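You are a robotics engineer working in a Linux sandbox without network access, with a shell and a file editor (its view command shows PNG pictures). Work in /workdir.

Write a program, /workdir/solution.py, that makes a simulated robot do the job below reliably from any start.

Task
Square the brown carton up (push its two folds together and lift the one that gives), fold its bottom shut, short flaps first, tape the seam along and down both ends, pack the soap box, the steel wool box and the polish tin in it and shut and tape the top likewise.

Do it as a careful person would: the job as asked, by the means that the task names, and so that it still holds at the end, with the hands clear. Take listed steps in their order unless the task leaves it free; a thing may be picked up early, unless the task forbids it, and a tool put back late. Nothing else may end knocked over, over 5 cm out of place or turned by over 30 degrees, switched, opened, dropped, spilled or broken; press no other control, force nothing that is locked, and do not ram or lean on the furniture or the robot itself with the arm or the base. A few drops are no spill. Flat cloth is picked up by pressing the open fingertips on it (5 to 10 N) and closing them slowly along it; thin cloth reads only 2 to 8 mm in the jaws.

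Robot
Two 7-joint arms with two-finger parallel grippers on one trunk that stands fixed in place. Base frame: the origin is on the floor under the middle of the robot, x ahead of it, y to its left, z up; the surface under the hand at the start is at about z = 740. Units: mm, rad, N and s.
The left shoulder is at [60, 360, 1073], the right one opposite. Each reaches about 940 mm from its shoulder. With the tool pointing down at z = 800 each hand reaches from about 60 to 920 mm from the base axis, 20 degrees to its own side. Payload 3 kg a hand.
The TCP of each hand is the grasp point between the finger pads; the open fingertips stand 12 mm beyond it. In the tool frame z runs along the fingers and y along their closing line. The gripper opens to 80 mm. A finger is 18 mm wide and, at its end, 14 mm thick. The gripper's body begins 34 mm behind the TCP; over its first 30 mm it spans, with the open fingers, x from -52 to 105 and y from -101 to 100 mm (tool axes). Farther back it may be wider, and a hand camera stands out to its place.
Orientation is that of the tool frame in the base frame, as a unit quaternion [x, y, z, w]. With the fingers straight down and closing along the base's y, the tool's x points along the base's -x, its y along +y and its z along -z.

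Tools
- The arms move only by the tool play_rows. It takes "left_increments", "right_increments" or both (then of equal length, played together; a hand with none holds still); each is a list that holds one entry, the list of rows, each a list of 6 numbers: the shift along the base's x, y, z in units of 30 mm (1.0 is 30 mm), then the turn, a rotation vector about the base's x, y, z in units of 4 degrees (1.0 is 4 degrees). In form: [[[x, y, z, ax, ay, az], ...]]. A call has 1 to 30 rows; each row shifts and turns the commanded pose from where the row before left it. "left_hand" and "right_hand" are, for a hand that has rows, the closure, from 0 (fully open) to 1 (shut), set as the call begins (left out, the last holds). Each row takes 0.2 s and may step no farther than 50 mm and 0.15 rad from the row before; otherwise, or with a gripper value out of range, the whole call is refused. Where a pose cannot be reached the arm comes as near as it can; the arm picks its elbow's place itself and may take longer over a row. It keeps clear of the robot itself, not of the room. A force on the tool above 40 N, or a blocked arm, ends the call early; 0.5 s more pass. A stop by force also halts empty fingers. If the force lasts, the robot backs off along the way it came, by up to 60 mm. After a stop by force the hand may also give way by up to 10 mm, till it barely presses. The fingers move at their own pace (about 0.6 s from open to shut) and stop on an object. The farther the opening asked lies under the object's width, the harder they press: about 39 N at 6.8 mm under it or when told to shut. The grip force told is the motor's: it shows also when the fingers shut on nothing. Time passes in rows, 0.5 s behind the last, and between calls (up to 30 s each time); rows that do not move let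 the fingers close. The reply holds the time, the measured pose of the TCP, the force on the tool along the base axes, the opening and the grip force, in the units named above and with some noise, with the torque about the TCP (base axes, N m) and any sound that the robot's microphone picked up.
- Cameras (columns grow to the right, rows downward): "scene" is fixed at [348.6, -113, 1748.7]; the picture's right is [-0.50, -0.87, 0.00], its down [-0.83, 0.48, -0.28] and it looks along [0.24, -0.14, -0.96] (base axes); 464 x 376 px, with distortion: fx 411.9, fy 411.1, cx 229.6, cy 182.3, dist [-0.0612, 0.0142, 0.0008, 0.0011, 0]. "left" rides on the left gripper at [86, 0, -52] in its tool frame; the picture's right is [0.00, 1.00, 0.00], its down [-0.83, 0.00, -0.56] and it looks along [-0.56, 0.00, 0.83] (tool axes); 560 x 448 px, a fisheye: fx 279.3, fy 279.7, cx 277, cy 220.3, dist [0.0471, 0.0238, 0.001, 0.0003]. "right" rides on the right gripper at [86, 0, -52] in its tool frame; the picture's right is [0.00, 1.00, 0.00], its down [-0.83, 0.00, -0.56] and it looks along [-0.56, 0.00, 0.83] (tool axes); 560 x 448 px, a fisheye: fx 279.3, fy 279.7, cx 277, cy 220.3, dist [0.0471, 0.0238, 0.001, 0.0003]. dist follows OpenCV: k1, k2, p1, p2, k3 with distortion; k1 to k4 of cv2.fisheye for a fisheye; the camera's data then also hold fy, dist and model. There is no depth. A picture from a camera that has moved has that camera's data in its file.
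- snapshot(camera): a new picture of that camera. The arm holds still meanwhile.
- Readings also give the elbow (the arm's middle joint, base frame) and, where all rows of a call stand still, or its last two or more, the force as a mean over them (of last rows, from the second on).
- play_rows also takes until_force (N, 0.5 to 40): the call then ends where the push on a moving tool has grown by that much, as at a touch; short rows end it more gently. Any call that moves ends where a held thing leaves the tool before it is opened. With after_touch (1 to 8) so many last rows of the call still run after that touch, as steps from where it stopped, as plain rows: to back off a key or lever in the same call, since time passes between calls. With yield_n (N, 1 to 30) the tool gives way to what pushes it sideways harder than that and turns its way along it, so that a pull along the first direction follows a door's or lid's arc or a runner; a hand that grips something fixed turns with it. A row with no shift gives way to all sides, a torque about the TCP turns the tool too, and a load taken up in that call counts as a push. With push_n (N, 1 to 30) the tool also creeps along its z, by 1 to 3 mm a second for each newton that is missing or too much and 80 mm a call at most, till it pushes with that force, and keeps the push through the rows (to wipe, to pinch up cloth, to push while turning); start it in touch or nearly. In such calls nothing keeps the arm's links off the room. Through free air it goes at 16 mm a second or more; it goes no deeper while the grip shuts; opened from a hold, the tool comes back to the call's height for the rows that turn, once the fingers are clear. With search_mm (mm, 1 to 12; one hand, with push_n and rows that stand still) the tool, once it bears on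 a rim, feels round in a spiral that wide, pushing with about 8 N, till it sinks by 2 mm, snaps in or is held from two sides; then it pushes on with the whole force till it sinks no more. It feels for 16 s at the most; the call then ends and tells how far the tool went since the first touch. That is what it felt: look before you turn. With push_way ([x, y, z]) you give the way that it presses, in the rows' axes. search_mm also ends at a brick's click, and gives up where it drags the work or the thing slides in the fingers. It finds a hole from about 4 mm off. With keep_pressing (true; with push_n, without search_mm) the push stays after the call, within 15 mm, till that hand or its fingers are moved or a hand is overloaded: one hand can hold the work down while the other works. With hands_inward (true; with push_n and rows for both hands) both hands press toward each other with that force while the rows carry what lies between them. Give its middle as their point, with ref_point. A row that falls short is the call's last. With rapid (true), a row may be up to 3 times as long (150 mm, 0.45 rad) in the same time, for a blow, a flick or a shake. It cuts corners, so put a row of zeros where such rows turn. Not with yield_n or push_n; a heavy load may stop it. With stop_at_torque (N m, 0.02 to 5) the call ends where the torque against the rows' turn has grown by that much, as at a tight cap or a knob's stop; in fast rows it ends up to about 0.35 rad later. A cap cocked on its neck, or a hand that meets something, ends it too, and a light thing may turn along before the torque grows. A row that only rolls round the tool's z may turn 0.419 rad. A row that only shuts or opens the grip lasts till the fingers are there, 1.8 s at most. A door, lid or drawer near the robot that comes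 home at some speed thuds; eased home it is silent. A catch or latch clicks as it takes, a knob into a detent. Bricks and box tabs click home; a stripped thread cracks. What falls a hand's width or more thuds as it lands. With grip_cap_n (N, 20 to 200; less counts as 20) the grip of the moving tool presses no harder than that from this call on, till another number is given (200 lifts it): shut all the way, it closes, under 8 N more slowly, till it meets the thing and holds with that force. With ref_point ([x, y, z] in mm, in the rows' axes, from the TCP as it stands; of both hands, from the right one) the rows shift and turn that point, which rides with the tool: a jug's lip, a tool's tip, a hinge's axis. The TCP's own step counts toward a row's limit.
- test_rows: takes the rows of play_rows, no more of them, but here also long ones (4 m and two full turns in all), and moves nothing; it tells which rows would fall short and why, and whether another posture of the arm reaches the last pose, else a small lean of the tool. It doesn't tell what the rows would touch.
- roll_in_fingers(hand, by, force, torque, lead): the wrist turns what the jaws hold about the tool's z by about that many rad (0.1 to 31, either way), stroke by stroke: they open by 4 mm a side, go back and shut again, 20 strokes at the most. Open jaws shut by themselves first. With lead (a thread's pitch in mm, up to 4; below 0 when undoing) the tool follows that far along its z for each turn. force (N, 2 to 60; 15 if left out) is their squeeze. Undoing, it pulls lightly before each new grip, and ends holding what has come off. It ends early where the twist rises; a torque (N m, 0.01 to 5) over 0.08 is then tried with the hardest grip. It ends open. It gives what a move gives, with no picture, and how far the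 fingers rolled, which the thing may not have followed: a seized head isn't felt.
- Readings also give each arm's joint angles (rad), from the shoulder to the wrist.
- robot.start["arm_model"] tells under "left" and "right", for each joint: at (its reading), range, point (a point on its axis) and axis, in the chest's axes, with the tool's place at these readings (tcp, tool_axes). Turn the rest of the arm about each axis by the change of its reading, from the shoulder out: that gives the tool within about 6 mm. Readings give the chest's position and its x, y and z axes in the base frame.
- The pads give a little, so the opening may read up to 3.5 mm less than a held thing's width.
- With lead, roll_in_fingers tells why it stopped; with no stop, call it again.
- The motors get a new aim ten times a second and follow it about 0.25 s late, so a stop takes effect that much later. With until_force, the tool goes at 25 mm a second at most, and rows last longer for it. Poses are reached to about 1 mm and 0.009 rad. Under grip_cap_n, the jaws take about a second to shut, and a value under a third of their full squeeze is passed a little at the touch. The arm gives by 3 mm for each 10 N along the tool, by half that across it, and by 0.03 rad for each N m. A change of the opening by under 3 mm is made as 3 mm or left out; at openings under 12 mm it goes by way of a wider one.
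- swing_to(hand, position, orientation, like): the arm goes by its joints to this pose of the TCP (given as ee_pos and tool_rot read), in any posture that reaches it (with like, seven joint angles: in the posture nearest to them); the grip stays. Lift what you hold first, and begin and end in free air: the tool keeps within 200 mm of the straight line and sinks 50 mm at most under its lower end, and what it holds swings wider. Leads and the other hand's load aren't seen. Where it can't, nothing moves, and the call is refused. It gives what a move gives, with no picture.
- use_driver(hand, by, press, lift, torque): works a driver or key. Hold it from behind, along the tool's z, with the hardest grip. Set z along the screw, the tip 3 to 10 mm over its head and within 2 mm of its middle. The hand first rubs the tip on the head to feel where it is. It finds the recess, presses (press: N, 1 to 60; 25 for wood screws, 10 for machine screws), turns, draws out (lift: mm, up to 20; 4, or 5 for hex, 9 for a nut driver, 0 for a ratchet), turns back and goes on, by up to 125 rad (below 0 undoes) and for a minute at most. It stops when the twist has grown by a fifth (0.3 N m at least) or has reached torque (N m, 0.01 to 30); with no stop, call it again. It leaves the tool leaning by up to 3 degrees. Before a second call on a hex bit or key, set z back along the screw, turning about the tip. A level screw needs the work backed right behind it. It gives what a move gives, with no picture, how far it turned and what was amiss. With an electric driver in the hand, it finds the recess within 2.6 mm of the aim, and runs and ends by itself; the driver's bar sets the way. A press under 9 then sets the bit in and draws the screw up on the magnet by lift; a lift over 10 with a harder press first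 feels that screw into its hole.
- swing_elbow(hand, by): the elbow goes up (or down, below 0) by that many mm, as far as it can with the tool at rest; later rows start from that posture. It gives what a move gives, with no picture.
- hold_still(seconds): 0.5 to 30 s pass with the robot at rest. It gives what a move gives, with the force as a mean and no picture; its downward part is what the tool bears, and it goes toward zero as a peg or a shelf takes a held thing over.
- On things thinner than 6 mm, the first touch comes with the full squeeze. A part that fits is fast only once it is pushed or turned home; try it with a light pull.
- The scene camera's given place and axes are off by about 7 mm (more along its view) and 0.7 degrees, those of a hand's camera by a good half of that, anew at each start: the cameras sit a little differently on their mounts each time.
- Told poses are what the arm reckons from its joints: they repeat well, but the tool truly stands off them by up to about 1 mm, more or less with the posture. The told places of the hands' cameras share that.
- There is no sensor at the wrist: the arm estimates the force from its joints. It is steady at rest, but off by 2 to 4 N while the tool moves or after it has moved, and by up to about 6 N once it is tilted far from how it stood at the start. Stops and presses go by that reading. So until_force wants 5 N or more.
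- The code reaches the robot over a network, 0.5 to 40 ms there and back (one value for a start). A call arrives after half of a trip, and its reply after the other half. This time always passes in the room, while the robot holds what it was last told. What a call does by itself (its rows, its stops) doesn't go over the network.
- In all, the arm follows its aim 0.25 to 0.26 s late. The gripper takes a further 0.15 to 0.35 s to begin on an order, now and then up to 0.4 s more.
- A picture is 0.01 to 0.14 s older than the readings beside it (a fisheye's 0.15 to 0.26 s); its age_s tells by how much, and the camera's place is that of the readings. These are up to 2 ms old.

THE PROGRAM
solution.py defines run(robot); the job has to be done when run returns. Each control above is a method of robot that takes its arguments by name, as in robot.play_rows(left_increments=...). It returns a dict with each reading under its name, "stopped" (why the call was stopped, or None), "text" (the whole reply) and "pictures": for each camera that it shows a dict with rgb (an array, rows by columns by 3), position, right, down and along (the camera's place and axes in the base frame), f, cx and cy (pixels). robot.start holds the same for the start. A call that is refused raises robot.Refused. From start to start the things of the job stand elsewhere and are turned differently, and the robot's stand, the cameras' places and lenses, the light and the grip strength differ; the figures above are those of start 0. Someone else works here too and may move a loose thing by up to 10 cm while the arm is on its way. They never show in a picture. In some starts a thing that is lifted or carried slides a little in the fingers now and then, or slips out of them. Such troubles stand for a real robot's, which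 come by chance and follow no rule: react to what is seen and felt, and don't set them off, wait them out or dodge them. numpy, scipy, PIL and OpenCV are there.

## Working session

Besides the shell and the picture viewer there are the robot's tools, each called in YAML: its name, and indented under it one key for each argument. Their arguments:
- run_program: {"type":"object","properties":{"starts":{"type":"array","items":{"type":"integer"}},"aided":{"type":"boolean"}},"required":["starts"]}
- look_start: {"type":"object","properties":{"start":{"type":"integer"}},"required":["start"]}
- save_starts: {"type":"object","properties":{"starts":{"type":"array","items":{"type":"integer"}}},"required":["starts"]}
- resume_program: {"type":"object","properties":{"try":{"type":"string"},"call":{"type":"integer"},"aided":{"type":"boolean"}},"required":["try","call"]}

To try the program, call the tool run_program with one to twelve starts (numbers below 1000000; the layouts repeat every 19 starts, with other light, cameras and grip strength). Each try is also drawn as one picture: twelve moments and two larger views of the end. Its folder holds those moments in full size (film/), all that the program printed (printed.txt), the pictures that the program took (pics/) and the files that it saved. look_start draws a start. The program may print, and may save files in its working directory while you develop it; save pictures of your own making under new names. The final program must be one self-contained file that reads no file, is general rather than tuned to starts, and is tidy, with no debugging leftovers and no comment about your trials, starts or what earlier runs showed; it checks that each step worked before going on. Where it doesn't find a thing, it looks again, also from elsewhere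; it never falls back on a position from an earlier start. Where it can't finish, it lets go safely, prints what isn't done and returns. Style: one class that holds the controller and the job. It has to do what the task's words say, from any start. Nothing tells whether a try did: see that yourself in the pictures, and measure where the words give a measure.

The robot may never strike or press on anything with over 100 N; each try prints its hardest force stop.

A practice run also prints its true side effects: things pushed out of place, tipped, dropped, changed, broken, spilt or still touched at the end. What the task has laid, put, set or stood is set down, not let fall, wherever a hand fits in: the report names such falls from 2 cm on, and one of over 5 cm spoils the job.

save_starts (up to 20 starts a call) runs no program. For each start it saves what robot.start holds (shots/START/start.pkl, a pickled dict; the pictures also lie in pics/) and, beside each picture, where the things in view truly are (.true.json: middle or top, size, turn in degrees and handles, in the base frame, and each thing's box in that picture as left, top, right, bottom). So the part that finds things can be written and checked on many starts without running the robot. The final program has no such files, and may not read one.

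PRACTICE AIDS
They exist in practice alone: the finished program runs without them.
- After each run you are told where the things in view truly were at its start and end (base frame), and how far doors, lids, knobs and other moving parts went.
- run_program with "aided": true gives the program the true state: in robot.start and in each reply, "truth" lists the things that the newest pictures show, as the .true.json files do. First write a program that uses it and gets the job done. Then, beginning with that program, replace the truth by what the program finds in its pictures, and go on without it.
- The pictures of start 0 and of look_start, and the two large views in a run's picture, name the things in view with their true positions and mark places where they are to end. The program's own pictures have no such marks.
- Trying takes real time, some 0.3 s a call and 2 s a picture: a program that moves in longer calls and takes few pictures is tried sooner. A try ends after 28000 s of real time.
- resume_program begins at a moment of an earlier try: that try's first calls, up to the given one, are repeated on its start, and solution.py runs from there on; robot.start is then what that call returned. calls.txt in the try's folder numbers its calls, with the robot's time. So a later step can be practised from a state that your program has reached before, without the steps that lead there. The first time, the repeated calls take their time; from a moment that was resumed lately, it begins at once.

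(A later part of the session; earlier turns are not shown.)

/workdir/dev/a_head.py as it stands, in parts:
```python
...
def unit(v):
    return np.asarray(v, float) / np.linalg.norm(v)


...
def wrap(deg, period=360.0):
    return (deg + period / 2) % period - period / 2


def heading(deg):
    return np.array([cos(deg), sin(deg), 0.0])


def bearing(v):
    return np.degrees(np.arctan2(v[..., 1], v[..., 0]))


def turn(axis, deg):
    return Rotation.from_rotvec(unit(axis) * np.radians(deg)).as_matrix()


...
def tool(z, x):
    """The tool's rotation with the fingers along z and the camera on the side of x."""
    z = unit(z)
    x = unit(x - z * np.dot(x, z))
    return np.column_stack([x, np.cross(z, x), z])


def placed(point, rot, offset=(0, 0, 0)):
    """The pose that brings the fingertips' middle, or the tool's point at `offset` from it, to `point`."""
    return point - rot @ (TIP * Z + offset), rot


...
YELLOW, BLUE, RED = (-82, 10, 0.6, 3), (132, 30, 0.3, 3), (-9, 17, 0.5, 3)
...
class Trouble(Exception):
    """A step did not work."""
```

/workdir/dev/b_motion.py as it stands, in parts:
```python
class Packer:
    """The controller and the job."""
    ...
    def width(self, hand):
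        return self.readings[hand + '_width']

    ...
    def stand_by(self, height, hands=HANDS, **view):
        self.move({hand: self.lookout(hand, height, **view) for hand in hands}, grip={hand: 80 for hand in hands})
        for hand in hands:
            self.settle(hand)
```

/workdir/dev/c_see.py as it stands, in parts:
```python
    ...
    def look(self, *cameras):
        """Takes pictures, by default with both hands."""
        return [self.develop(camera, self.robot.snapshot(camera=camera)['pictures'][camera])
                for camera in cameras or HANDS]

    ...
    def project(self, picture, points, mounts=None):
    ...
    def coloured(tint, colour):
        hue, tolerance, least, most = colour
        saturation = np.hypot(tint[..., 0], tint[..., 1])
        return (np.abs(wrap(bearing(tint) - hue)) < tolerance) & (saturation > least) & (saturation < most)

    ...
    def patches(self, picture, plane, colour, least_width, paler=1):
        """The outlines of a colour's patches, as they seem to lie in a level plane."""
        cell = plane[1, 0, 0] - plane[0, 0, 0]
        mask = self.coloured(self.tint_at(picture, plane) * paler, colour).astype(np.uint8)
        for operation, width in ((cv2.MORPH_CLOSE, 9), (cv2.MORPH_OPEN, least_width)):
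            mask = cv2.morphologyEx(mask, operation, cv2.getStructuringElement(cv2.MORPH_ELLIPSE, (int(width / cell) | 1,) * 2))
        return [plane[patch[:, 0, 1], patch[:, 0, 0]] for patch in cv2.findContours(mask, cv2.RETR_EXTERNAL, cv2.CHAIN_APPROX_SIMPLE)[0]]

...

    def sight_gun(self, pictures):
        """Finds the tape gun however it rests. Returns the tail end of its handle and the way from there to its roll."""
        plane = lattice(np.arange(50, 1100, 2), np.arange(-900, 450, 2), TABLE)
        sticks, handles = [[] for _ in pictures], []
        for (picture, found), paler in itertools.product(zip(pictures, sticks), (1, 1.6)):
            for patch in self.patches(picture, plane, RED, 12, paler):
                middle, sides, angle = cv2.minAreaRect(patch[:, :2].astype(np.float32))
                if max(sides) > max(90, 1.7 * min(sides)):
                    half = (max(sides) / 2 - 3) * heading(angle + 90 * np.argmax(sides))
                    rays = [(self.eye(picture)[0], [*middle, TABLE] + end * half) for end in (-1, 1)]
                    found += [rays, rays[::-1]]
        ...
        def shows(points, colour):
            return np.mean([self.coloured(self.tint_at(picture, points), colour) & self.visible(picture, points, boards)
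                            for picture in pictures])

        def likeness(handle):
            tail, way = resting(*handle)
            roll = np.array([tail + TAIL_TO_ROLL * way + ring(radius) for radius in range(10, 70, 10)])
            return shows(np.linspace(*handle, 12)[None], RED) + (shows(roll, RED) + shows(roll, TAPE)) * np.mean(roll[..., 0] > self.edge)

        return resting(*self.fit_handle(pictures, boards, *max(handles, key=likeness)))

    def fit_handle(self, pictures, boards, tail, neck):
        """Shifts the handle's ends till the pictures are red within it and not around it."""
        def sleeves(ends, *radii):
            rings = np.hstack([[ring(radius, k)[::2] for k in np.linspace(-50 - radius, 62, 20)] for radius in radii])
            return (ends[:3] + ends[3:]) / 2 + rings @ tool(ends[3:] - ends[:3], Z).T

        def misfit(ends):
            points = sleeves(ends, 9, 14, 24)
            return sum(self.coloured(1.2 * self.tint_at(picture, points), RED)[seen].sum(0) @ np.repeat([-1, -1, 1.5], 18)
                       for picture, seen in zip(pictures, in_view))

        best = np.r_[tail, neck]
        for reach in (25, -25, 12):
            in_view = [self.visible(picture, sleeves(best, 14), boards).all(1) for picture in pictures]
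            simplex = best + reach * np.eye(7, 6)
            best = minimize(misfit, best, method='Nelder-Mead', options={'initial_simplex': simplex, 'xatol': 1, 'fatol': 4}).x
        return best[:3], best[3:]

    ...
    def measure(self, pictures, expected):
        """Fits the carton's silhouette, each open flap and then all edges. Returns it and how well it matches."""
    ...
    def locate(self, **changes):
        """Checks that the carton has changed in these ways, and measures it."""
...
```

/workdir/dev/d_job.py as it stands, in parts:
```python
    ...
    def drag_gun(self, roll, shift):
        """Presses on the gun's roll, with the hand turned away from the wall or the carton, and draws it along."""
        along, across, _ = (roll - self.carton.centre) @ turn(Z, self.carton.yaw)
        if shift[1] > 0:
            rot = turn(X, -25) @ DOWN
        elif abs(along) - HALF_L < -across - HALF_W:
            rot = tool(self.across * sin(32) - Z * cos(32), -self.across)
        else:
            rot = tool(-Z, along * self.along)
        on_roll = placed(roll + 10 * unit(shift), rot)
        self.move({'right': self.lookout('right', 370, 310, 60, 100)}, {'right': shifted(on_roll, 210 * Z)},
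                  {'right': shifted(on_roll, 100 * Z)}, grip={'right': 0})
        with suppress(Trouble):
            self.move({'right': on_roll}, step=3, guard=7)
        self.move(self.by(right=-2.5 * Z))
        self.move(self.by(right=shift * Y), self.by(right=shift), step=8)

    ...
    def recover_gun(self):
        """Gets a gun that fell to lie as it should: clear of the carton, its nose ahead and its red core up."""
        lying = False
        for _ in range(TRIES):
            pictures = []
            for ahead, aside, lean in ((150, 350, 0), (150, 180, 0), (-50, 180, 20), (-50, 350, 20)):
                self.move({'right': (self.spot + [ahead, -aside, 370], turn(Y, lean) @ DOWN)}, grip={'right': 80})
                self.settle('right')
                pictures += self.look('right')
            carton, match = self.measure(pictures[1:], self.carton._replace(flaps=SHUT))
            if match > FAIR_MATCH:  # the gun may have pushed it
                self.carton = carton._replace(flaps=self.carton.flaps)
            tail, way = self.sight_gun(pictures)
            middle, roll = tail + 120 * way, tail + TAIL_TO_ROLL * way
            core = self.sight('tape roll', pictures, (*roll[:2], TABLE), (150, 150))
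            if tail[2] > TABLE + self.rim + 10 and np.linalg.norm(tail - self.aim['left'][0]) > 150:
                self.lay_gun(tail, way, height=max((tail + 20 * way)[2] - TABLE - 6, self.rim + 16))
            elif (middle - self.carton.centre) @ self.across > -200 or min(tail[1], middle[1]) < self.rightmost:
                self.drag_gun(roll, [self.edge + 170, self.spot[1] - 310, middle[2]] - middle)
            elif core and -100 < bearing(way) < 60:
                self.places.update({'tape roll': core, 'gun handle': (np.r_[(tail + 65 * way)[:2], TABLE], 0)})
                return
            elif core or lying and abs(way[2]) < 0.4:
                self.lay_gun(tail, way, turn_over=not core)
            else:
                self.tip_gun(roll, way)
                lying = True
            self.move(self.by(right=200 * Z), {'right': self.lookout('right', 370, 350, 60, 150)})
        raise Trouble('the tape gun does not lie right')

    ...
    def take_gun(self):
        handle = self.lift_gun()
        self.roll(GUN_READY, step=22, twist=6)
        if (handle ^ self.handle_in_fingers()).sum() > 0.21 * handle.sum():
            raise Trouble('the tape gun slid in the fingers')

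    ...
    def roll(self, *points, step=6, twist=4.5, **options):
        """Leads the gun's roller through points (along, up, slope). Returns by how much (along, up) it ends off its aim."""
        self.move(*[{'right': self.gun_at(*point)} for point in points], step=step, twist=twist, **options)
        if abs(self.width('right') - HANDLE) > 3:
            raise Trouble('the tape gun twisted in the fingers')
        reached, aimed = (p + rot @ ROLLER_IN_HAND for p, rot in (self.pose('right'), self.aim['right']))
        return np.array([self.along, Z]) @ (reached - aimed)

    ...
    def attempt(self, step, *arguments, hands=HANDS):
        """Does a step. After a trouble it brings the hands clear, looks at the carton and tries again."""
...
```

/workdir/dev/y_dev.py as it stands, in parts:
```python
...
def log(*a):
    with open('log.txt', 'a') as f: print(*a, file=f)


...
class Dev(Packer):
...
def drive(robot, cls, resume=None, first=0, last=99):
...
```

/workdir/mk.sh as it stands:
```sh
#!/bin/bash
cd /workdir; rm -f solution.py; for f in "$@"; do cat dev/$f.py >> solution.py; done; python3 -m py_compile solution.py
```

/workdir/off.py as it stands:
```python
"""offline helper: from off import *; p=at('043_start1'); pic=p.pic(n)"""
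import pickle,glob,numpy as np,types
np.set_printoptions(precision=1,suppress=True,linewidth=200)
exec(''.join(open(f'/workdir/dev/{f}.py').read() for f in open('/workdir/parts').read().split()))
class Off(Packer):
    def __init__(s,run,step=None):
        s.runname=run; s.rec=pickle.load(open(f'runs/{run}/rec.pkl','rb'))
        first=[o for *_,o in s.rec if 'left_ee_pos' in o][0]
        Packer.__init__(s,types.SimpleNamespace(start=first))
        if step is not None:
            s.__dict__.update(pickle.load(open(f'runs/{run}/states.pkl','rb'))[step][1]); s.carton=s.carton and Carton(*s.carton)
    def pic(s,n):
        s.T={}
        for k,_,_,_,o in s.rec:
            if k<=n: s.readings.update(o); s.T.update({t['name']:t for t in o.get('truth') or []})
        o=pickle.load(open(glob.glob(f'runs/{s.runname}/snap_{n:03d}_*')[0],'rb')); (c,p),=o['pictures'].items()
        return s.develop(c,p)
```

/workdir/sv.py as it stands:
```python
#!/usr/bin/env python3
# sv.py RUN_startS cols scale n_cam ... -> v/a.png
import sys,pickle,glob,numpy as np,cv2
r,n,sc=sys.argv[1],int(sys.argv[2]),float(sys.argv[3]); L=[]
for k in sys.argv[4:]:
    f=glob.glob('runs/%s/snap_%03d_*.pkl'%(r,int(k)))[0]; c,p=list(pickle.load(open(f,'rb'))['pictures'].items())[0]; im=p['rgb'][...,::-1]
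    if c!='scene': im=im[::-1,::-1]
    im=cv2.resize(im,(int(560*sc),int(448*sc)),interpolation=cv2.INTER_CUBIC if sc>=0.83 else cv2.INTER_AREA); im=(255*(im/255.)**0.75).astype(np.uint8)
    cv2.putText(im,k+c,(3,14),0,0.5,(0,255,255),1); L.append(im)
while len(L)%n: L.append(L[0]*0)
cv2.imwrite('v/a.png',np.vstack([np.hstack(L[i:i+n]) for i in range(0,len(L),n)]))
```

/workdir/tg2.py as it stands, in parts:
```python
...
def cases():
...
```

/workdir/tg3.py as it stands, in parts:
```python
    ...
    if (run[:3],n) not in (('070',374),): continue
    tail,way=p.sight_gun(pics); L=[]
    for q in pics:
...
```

View /workdir/v/a.png

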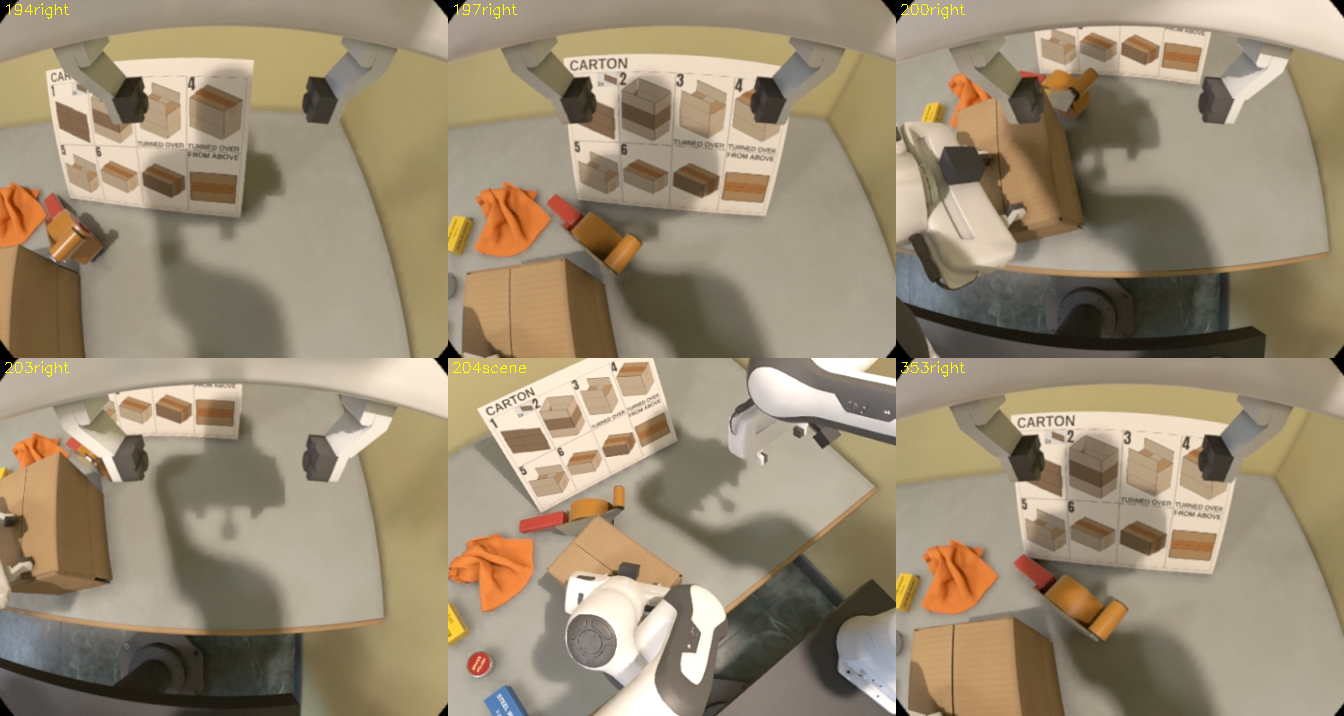

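```bash
cd /workdir && cat ed.py && python3 - <<'E'
s=open('dev/d_job.py').read()
def rep(a,b):
    global s
    assert s.count(a)==1,a
    s=s.replace(a,b)
rep("((150, 350, 0), (150, 180, 0), (-50, 180, 20), (-50, 350, 20))","((150, 350, 0), (150, 40, 0), (150, 180, 0), (-50, 180, 20), (-50, 350, 20))")
rep("self.measure(pictures[1:], self.carton","self.measure(pictures[2:], self.carton")
rep("tail, way = self.sight_gun(pictures)","tail, way = self.sight_gun(pictures + self.look('scene'))")
rep('''        along, across, _ = (roll - self.carton.centre) @ turn(Z, self.carton.yaw)
''','''        along, across, height = (roll - self.carton.centre) @ turn(Z, self.carton.yaw)
        lead = 10 * unit(shift)
''')
rep('''            rot = tool(-Z, along * self.along)
        on_roll = placed(roll + 10 * unit(shift), rot)
''','''            rot = tool(-Z, along * self.along)
            if height > 45:  # a roll that stands on edge is hooked from behind
                lead = 45 * Y + 15 * Z
        on_roll = placed(roll + lead, rot)
''')
open('dev/d_job.py','w').write(s)
E
cat > t21.py <<'E'
from tg2 import *
E=[]
for run,n,p,pics,t in cases():
    sc=[k for k,_,name,a,o in p.rec if name=='snapshot' and a['camera']=='scene' and n-32<k<n+12]
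    if not sc: continue
    q=p.pic(sc[-1]); t2=p.T.get('red tape gun')
    if not t2 or np.linalg.norm(np.array(t2['centre'])-t['centre'])>3: continue
    key=(run,tuple(t['centre']))
    if key in E: continue
    E.append(key); o=[]
    for P in (pics,pics+[q]):
        try:
            tail,way=p.sight_gun(P); o.append(np.r_[(tail+60*way-t['handles'][0])@turn(Z,t['yaw']),wrap(bearing(way)-t['yaw']),(tail+190*way)[2]-740].round())
        except Trouble: o.append('none')
    print(run,n,t['centre'],t['tilt'],*o)
E
python3 t21.py
```

```text
"""from ed import *; rep('d_job', old, new)"""
def rep(f,a,b,n=1):
    p='/workdir/dev/%s.py'%f; s=open(p).read(); assert s.count(a)==n,(s.count(a),a); open(p,'w').write(s.replace(a,b))
def block(f,a,b,new):
    p='/workdir/dev/%s.py'%f; s=open(p).read(); i=s.index(a); j=s.index(b,i) if b else len(s); open(p,'w').write(s[:i]+new+s[j:])
051_start14 259 [394.0, -360.0, 769.0] 0 [  1.  -1. -10.   0.  29.] [ 5. -1. -9.  0. 29.]
053_start14 209 [614.0, -91.0, 827.0] 90 [11. -4.  6.  0. 56.] [ 21.  -3.  16.   1. 111.]
053_start14 224 [610.0, -91.0, 827.0] 90 [-2.  1.  6. -1. 56.] [ 13.   0.  15.  -1. 123.]
053_start14 237 [663.0, -54.0, 789.0] 90 none [-30.  43. -67.  -2.  29.]
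055_start14 266 [578.0, -317.0, 827.0] 90 [ 2. -1. -0.  1. 56.] [ 1. -1.  1.  1. 56.]
055_start14 298 [602.0, -286.0, 789.0] 90 [ 0. -1.  3. -2. 56.] [-5. -1.  1. -2. 56.]
055_start14 312 [607.0, -289.0, 789.0] 90 [-1. -1. -1.  1. 56.] [-1. -1. -1.  1. 56.]
055_start14 331 [606.0, -288.0, 789.0] 90 [ 0. -2. -1.  0. 56.] [ 0. -2. -1.  0. 56.]
055_start14 345 [613.0, -279.0, 789.0] 90 [-1. -3.  1. -1. 56.] [ 1. -2.  2.  0. 56.]
056_start14 208 [530.0, -318.0, 769.0] 0 [ 0. -1. -8.  0. 29.] [ 1.  1.  7. -1. 34.]
056_start14 303 [527.0, -315.0, 769.0] 0 [-0.  2.  0. -0. 30.] [-1.  2. 12.  1. 45.]
057_start48 176 [586.0, -586.0, 769.0] 0 [-4.  2.  0.  2. 34.] [-10.  -0.  -2.   5.  41.]
057_start50 148 [674.0, -535.0, 769.0] 0 [ 2. -1. -2.  1. 29.] [ 2. -3. -4.  3. 30.]
057_start50 172 [679.0, -542.0, 769.0] 0 [ 3. -1. -1.  3. 34.] [ 3.  0. -0. -7. 29.]
058_start48 195 [537.0, -278.0, 769.0] 0 [-0.  1.  2. -1. 29.] [-2.  1.  1. -1. 29.]
069_start48 178 [586.0, -586.0, 769.0] 0 [-4.  3.  2.  1. 35.] [-4.  3.  2.  1. 35.]
070_start57 374 [711.0, -29.0, 768.0] 178 [ -6.  -6.  19. -10.  56.] [ 33. -15.  41. -31.  56.]
071_start70 150 [635.0, -453.0, 769.0] 0 [-1.  3.  6. -0. 34.] [-7.  3.  6. -0. 35.]
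071_start70 393 [539.0, -297.0, 769.0] 0 [-1.  1.  3.  0. 32.] [-6.  1.  3.  1. 34.]
071_start72 150 [621.0, -562.0, 769.0] 0 [ 3. -3. -5.  1. 29.] [ 3. -0. -2. -3. 29.]
071_start72 196 [595.0, -334.0, 769.0] 0 [ 1. -4. -9.  5. 44.] [ 3. -5. -8.  7. 51.]
071_start72 224 [611.0, -415.0, 769.0] 0 [-2.  0.  1.  2. 38.] [-2.  0.  1.  2. 38.]
071_start72 273 [526.0, -439.0, 769.0] 0 [-5. -2. -3.  2. 40.] [-5. -2. -3.  2. 40.]
071_start72 497 [633.0, -560.0, 769.0] 0 [ -3.  -9. -11.   1.  29.] [ -1. -14. -15.   6.  31.]
073_start80 441 [599.0, -99.0, 815.0] 90 [ -5.  -2.  10.  -2. 101.] [  1.  -1.   8.  -7. 116.]
073_start80 532 [536.0, -354.0, 769.0] 0 [-1. -1.  2. -0. 32.] [-0.  2.  9. -0. 39.]
074_start101 177 [678.0, -50.0, 789.0] 90 [-5. -0.  2.  1. 56.] [ 0.  0.  6. -1. 56.]
074_start101 257 [688.0, -85.0, 789.0] 90 [-1.  2.  5.  1. 56.] [ 4.  2.  9. -1. 56.]
074_start101 275 [690.0, -86.0, 789.0] 90 [ 0. -0.  5.  3. 56.] [-0. -2.  3.  1. 56.]
074_start101 337 [698.0, -105.0, 789.0] 90 [ 2.  1.  8.  1. 56.] [ 4.  1.  9.  1. 56.]
074_start101 417 [704.0, -108.0, 789.0] 90 [-3. -1.  4.  1. 56.] [-0. -1.  6.  1. 56.]
074_start101 435 [704.0, -107.0, 789.0] 90 [  71.    7.   58. -164.   29.] [-0.  1.  6.  2. 56.]
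074_start101 515 [704.0, -102.0, 789.0] 90 [  67.    9.   54. -165.   29.] [ 1.  0.  6.  2. 56.]
074_start101 554 [704.0, -99.0, 789.0] 90 [  55.    5.   36. -165.   29.] [ 3.  1.  7.  1. 56.]
074_start104 178 [654.0, 51.0, 1069.0] 90 [ 292.   -4. -331.   40.   29.] [ 292.   -4. -331.   40.   29.]
074_start105 154 [719.0, -10.0, 789.0] 90 none [ 4.  1. 11. -3. 56.]
074_start105 311 [710.0, -76.0, 789.0] 90 none [ 1.  1. 10. -1. 56.]
074_start105 350 [710.0, -62.0, 789.0] 90 none [ 1.  1.  9. -0. 56.]
```

```bash
cd /workdir && python3 - <<'E'
from ed import *
rep('d_job','''        along, across, height = (roll - self.carton.centre) @ turn(Z, self.carton.yaw)
        lead = 10 * unit(shift)
''','''        along, across, _ = (roll - self.carton.centre) @ turn(Z, self.carton.yaw)
''')
rep('d_job','''            if height > 45:  # a roll that stands on edge is hooked from behind
                lead = 45 * Y + 15 * Z
        on_roll = placed(roll + lead, rot)
''','''            roll = roll + 50 * Y - 8 * Z  # here there is room to hook it from behind, in case it stands on edge
        on_roll = placed(roll + 10 * unit(shift), rot)
''')
rep('d_job',"self.sight_gun(pictures + self.look('scene'))","self.sight_gun(pictures)")
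rep('c_see','''    def sight_gun(self, pictures):
        """Finds the tape gun however it rests. Returns the tail end of its handle and the way from there to its roll."""
''','''    def sight_gun(self, close_ups):
        """Finds the tape gun however it rests. Returns the tail end of its handle and the way from there to its roll."""
        pictures = close_ups + self.look('scene')
''')
rep('c_see',"self.fit_handle(pictures, boards, *max","self.fit_handle(close_ups, boards, *max")
s=open('t21.py').read().replace("for P in (pics,pics+[q]):","for P in ([],[q]):\n        p.look=lambda c:P").replace("p.sight_gun(P)","p.sight_gun(pics)").replace("print(run","if isinstance(o[0],str) or np.abs(o[0]-o[1]).max()>5: print(run")
open('t21.py','w').write(s)
E
python3 t21.py; python3 sv.py 053_start14 3 0.7 237 239 241 $(ls runs/053_start14/snap_2[34]*_scene.pkl | tail -1 | sed 's/.*snap_//; s/_.*//')
```

```text
053_start14 209 [614.0, -91.0, 827.0] 90 [11. -4.  6.  0. 56.] [ -3.  -1. -13.   1.  56.]
053_start14 224 [610.0, -91.0, 827.0] 90 [-2.  1.  6. -1. 56.] [ -4.  -1. -20.   1.  56.]
053_start14 237 [663.0, -54.0, 789.0] 90 none [ -8.  -2. -43.   3.  29.]
057_start50 172 [679.0, -542.0, 769.0] 0 [ 3. -1. -1.  3. 34.] [ 3.  0.  0. -3. 29.]
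070_start57 374 [711.0, -29.0, 768.0] 178 [ -6.  -6.  19. -10.  56.] [ 39. -17.  50. -33.  56.]
074_start101 435 [704.0, -107.0, 789.0] 90 [  71.    7.   58. -164.   29.] [-2.  0.  5.  2. 56.]
074_start101 515 [704.0, -102.0, 789.0] 90 [  67.    9.   54. -165.   29.] [ 2.  0.  7.  2. 56.]
074_start101 554 [704.0, -99.0, 789.0] 90 [  55.    5.   36. -165.   29.] [-1.  0.  4.  4. 56.]
074_start105 154 [719.0, -10.0, 789.0] 90 none [-6.  0.  4.  2. 56.]
074_start105 311 [710.0, -76.0, 789.0] 90 none [-3.  0.  3. -1. 56.]
074_start105 350 [710.0, -62.0, 789.0] 90 none [-2. -0.  3.  1. 56.]
```

```bash
cd /workdir && ls runs/070_start57/snap_3[4-8]* | sed 's/.*snap_//; s/.pkl//' | tr '\n' ' '; python3 sv.py 070_start57 3 0.7 374 377 380 383 $(ls runs/070_start57/snap_3[4-8]*_scene.pkl | tail -1 | sed 's/.*snap_//; s/_.*//')
```

```text
364_scene 374_right 377_right 380_right 383_right 
```

View /workdir/v/a.png

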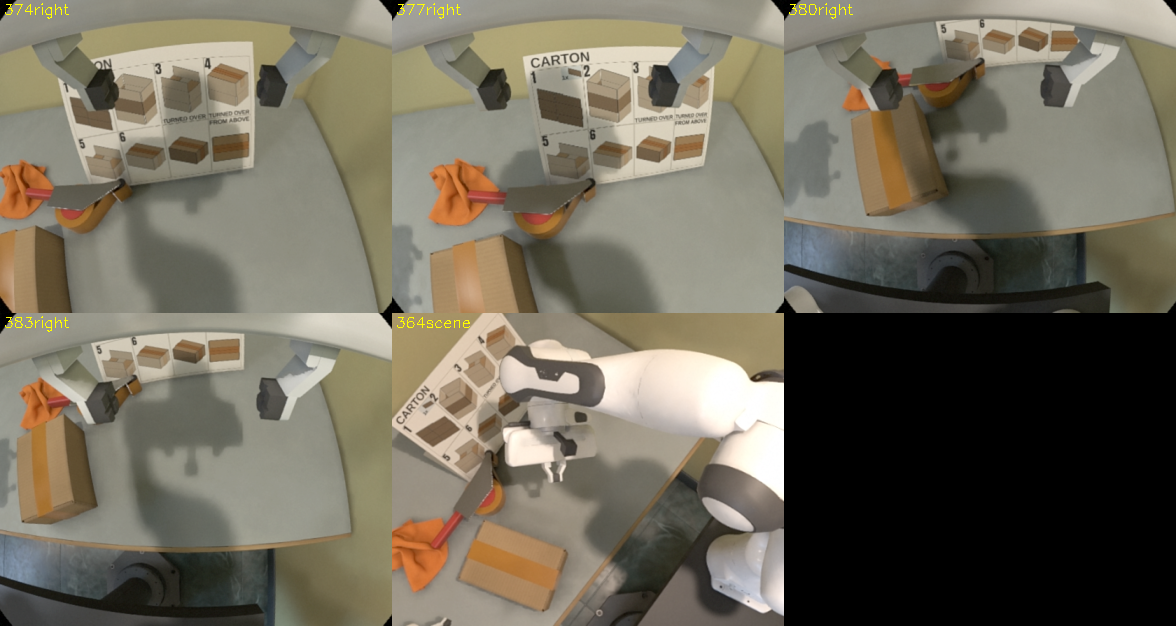

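```bash
cd /workdir && cat > t22.py <<'E'
from tg2 import *
import os
os.environ['FROM']='70'
for run,n,p,pics,t in cases():
    if run!='070_start57' or n!=374: continue
    q=p.pic(364); p.look=lambda c:[q]
    orig=p.fit_handle
    def fh(P,b,tail,neck): r=orig(P,b,tail,neck); print(tail,neck,'->',*r); return r
    p.fit_handle=fh
    print(p.sight_gun(pics),t['handles'],t['yaw']); p.look=lambda c:[]; print(p.sight_gun(pics))
    L=[]
    for pic in pics[:3]+[q]:
        m=p.coloured(pic['tint'],RED); c=p.project(pic,np.array(t['handles'][0])).astype(int); im=pic['rgb'][...,::-1].copy(); im[m]=(0,255,0)
        w=pic['tint'][max(0,c[1]-50):c[1]+50,max(0,c[0]-50):c[0]+50]; h=bearing(w)[np.hypot(w[...,0],w[...,1])>0.6]; print(np.histogram(h,np.arange(-70,25,5))[0])
        im=np.pad(im,((70,70),(70,70),(0,0))); L.append(cv2.resize(im[c[1]:c[1]+140,c[0]:c[0]+140],None,fx=2,fy=2))
    cv2.imwrite('v/a.png',np.hstack(L)); break
E
python3 t22.py
```

```text
[726.7  75.8 772.8] [671.4 -23.2 866. ] -> [738.2  59.7 751.3] [683.2 -18.  876.9]
(array([747.8,  73.3, 823.5]), array([-0.6, -0.8, -0.1])) [[732.0, 63.0, 765.0]] -92.0
[725.8 117.2 779.4] [716.    5.6 801.8] -> [737.6 123.2 756. ] [713.6   5.8 812.9]
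(array([738.6, 127.9, 778.4]), array([-0.2, -1. ,  0.1]))
[   0   21  333   86 2277  733  169   52   45   45   51   69  127  379  108    3    0    0]
[   0  135   77   70 2043  691  162   55   47   40   51   55  177  427  128    0    0    0]
[  0 314  94  14 103 148  47   9   7   7   8  17 104 161   8   0   0   0]
[   0  364  117   33 1856  364   96   32   24   30   30   33  143  347    0    0    0    0]
```

View /workdir/v/a.png

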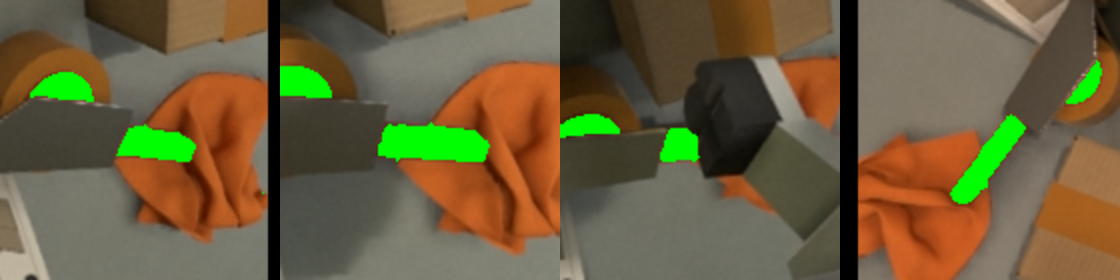

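```bash
cd /workdir && nproc && cat > t23.py <<'E'
from tg2 import *
import off,inspect,textwrap,multiprocessing as mp
cv2.setNumThreads(1)
C=[];seen=set()
for run,n,p,pics,t in cases():
    key=(run,tuple(t['centre']))
    if key in seen or t['centre'][2]>950 or t['centre'][1]>60: continue
    seen.add(key); q=[]
    sc=[k for k,_,name,a,o in p.rec if name=='snapshot' and a['camera']=='scene' and n-32<k<n+12]
    if sc:
        q=[p.pic(sc[-1])]; t2=p.T.get('red tape gun')
        if not t2 or np.linalg.norm(np.array(t2['centre'])-t['centre'])>3: q=[]
    C.append((run,n,p,p.carton,pics,q,t))
src=open('dev/c_see.py').read(); src=textwrap.dedent(src[src.index('    def sight_gun'):src.index('    def fit_handle')])
V={'base':src,'w2':src.replace('return shows(np.lin','return 2 * shows(np.lin'),
   'rest':src.replace('np.linspace(*handle, 12)','np.linspace(tail, tail + 130 * way, 12)'),
   'miss':src.replace("< 160:","< 160 and all(np.linalg.norm(np.cross(e - a, unit(b - a))) < 12 for e, (a, b) in zip((tail, neck), pair[0])):"),
   'short':src.replace("if 90 <","if 75 <").replace('return shows(np.lin','return 2 * shows(np.lin')}
def one(i):
    run,n,p,k,pics,q,t=C[i]; p.carton=k; p.look=lambda c:q; o=[]
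    for s in V.values():
        g=dict(vars(off)); exec(s,g)
        try: tail,way=g['sight_gun'](p,pics)
        except Trouble: o.append(999); continue
        h=np.array(t['handles'][0]); u=heading(t['yaw']); o.append(int(max(np.linalg.norm((tail+d*way-h-(d-60)*u)[:2]) for d in (20,190))))
    return o
with mp.Pool(4) as P: R=np.array(P.map(one,range(len(C))))
print(list(V),len(C),np.median(R,0),(R>25).sum(0))
for c,r in zip(C,R):
    if r.max()>25: print(c[0],c[1],len(c[5]),r)
E
OMP_NUM_THREADS=1 timeout 560 python3 t23.py
```

```text
2
```

```bash
cd /workdir && pkill -f t23.py; sed -i 's/^with mp.Pool.*/print(len(C),flush=True); R=np.array([one(i) for i in range(len(C))])/' t23.py && python3 - <<'E'
s=open('/workdir/t23.py').read()
s=s.replace("p.look=lambda c:q; o=[]","""p.look=lambda c:q; o=[]; F={}; PC={}
    p.fit_handle=lambda P,b,a,c:F.get(tuple(a)+tuple(c)) or F.setdefault(tuple(a)+tuple(c),Packer.fit_handle(p,P,b,a,c))
    p.patches=lambda pic,pl,c,w,pa:PC[id(pic),pa] if (id(pic),pa) in PC else PC.setdefault((id(pic),pa),Packer.patches(p,pic,pl,c,w,pa))""")
open('/workdir/t23.py','w').write(s)
E
free -g | head -2; time OMP_NUM_THREADS=1 timeout 560 python3 t23.py
```

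```text
               total        used        free      shared  buff/cache   available
Mem:               3           0           3           0           0           3
76
real	9m20.073s
user	8m53.731s
sys	0m3.706s
```

```bash
cd /workdir && python3 - <<'E'
s=open('/workdir/t23.py').read()
s=s.replace("p.fit_handle=lambda P,b,a,c:F.get(tuple(a)+tuple(c)) or F.setdefault(tuple(a)+tuple(c),Packer.fit_handle(p,P,b,a,c))","p.fit_handle=lambda P,b,a,c:(a,c); t0=time.time()").replace("    return o\n","    return o+[int(time.time()-t0)]\n").replace(">25",">35")
open('/workdir/t23.py','w').write(s)
E
time OMP_NUM_THREADS=1 timeout 500 python3 t23.py
```

```text
76
['base', 'w2', 'rest', 'miss', 'short'] 76 [9. 8. 9. 9. 8. 2.] [7 6 8 9 6 0]
050_start14 220 0 [  4   4 250   4   4   1]
053_start14 209 1 [33 33 32 56 33  3]
053_start14 224 1 [32 32 31 58 32  3]
053_start14 237 1 [ 34  34  34 999  34   0]
055_start14 234 0 [60 60 46 60 60  3]
055_start14 249 0 [61 61 60 61 61  3]
055_start14 266 1 [60 60 54 60 60  4]
055_start14 280 0 [55 55 55 55 55  3]
056_start14 234 0 [48 48 46 61 48  3]
056_start14 249 0 [61 61 59 61 61  3]
070_start57 374 1 [89 22 90 17 22  3]
real	3m27.788s
user	3m18.507s
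sys	0m3.729s
```

```bash
cd /workdir && python3 - <<'E'
from ed import *
rep('c_see',"            return shows(np.linspace(*handle","            return 2 * shows(np.linspace(*handle")
E
cat > dev/e6.py <<'E'


class Drops(Dev):
    """practice only: opens the fingers at one row of the gun's way back"""
    def play(s, path, grip=None, guard=None):
        import sys
        fr = sys._getframe(); names = []
        while fr: names.append(fr.f_code.co_name); fr = fr.f_back
        if ARM and 'put_back' in names and 'stow_gun' in names and 'back_off' not in names and len(path) > 20:
            i = ARM.pop(); Dev.play(s, path[:i + 1]); LOOKED[0] = 0
            log('   gun DROP', s.carton.stance, 'row', i, s.aim['right'][0].round())
            Dev.play(s, path[i + 1:i + 4], {'right': 27}); Dev.play(s, [s.aim] * 4, {'right': 0})
            raise Trouble('dropped, width %.0f' % s.width('right'))
        Dev.play(s, path, grip, guard)
    def sight_gun(s, pictures):
        LOOKED[0] += 1
        if LOOKED[0] > 8: raise RuntimeError('not recovered')
        return Dev.sight_gun(s, pictures)
    def tape(s):
        Dev.tape(s); ARM.append(int(RNG.integers(0, 11)))
    def cycle(s):
        s.take_gun(); ARM.append(int(RNG.integers(0, 11))); s.attempt(s.stow_gun, hands=['right']); log('   gun RECOVERED')
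    def aside_left(s):
        s.stand_by(370, aside=310)
    def again(s):
        s.stand_by(s.rim + 193); s.locate()
    def steps(s):
        S = Dev.steps(s); c = [('cycle', s.cycle)]
        return S[:8] + [('a', s.aside_left)] + c + [('a', s.again)] + S[8:] + [('a', s.aside_left)] + c * 2


ARM, LOOKED = [], [0]


def run(robot):
    global RNG
    RNG = np.random.default_rng(int(os.getcwd().split('start')[-1].split('_')[0]))
    drive(robot, Drops)
E
./mk.sh $(cat parts) y_dev e6; cat chk
```

```text
#!/bin/bash
# chk RUNPREFIX : troubles etc.
cd /workdir; for d in runs/$1*; do echo "# $d"; grep -E "TROUBLE|FAILED|DONE|leant|blocked|REFUSED|reach|  gun |fallen" $d/log.txt | cut -c1-${2:-130} | uniq | head -${3:-20}; done
```

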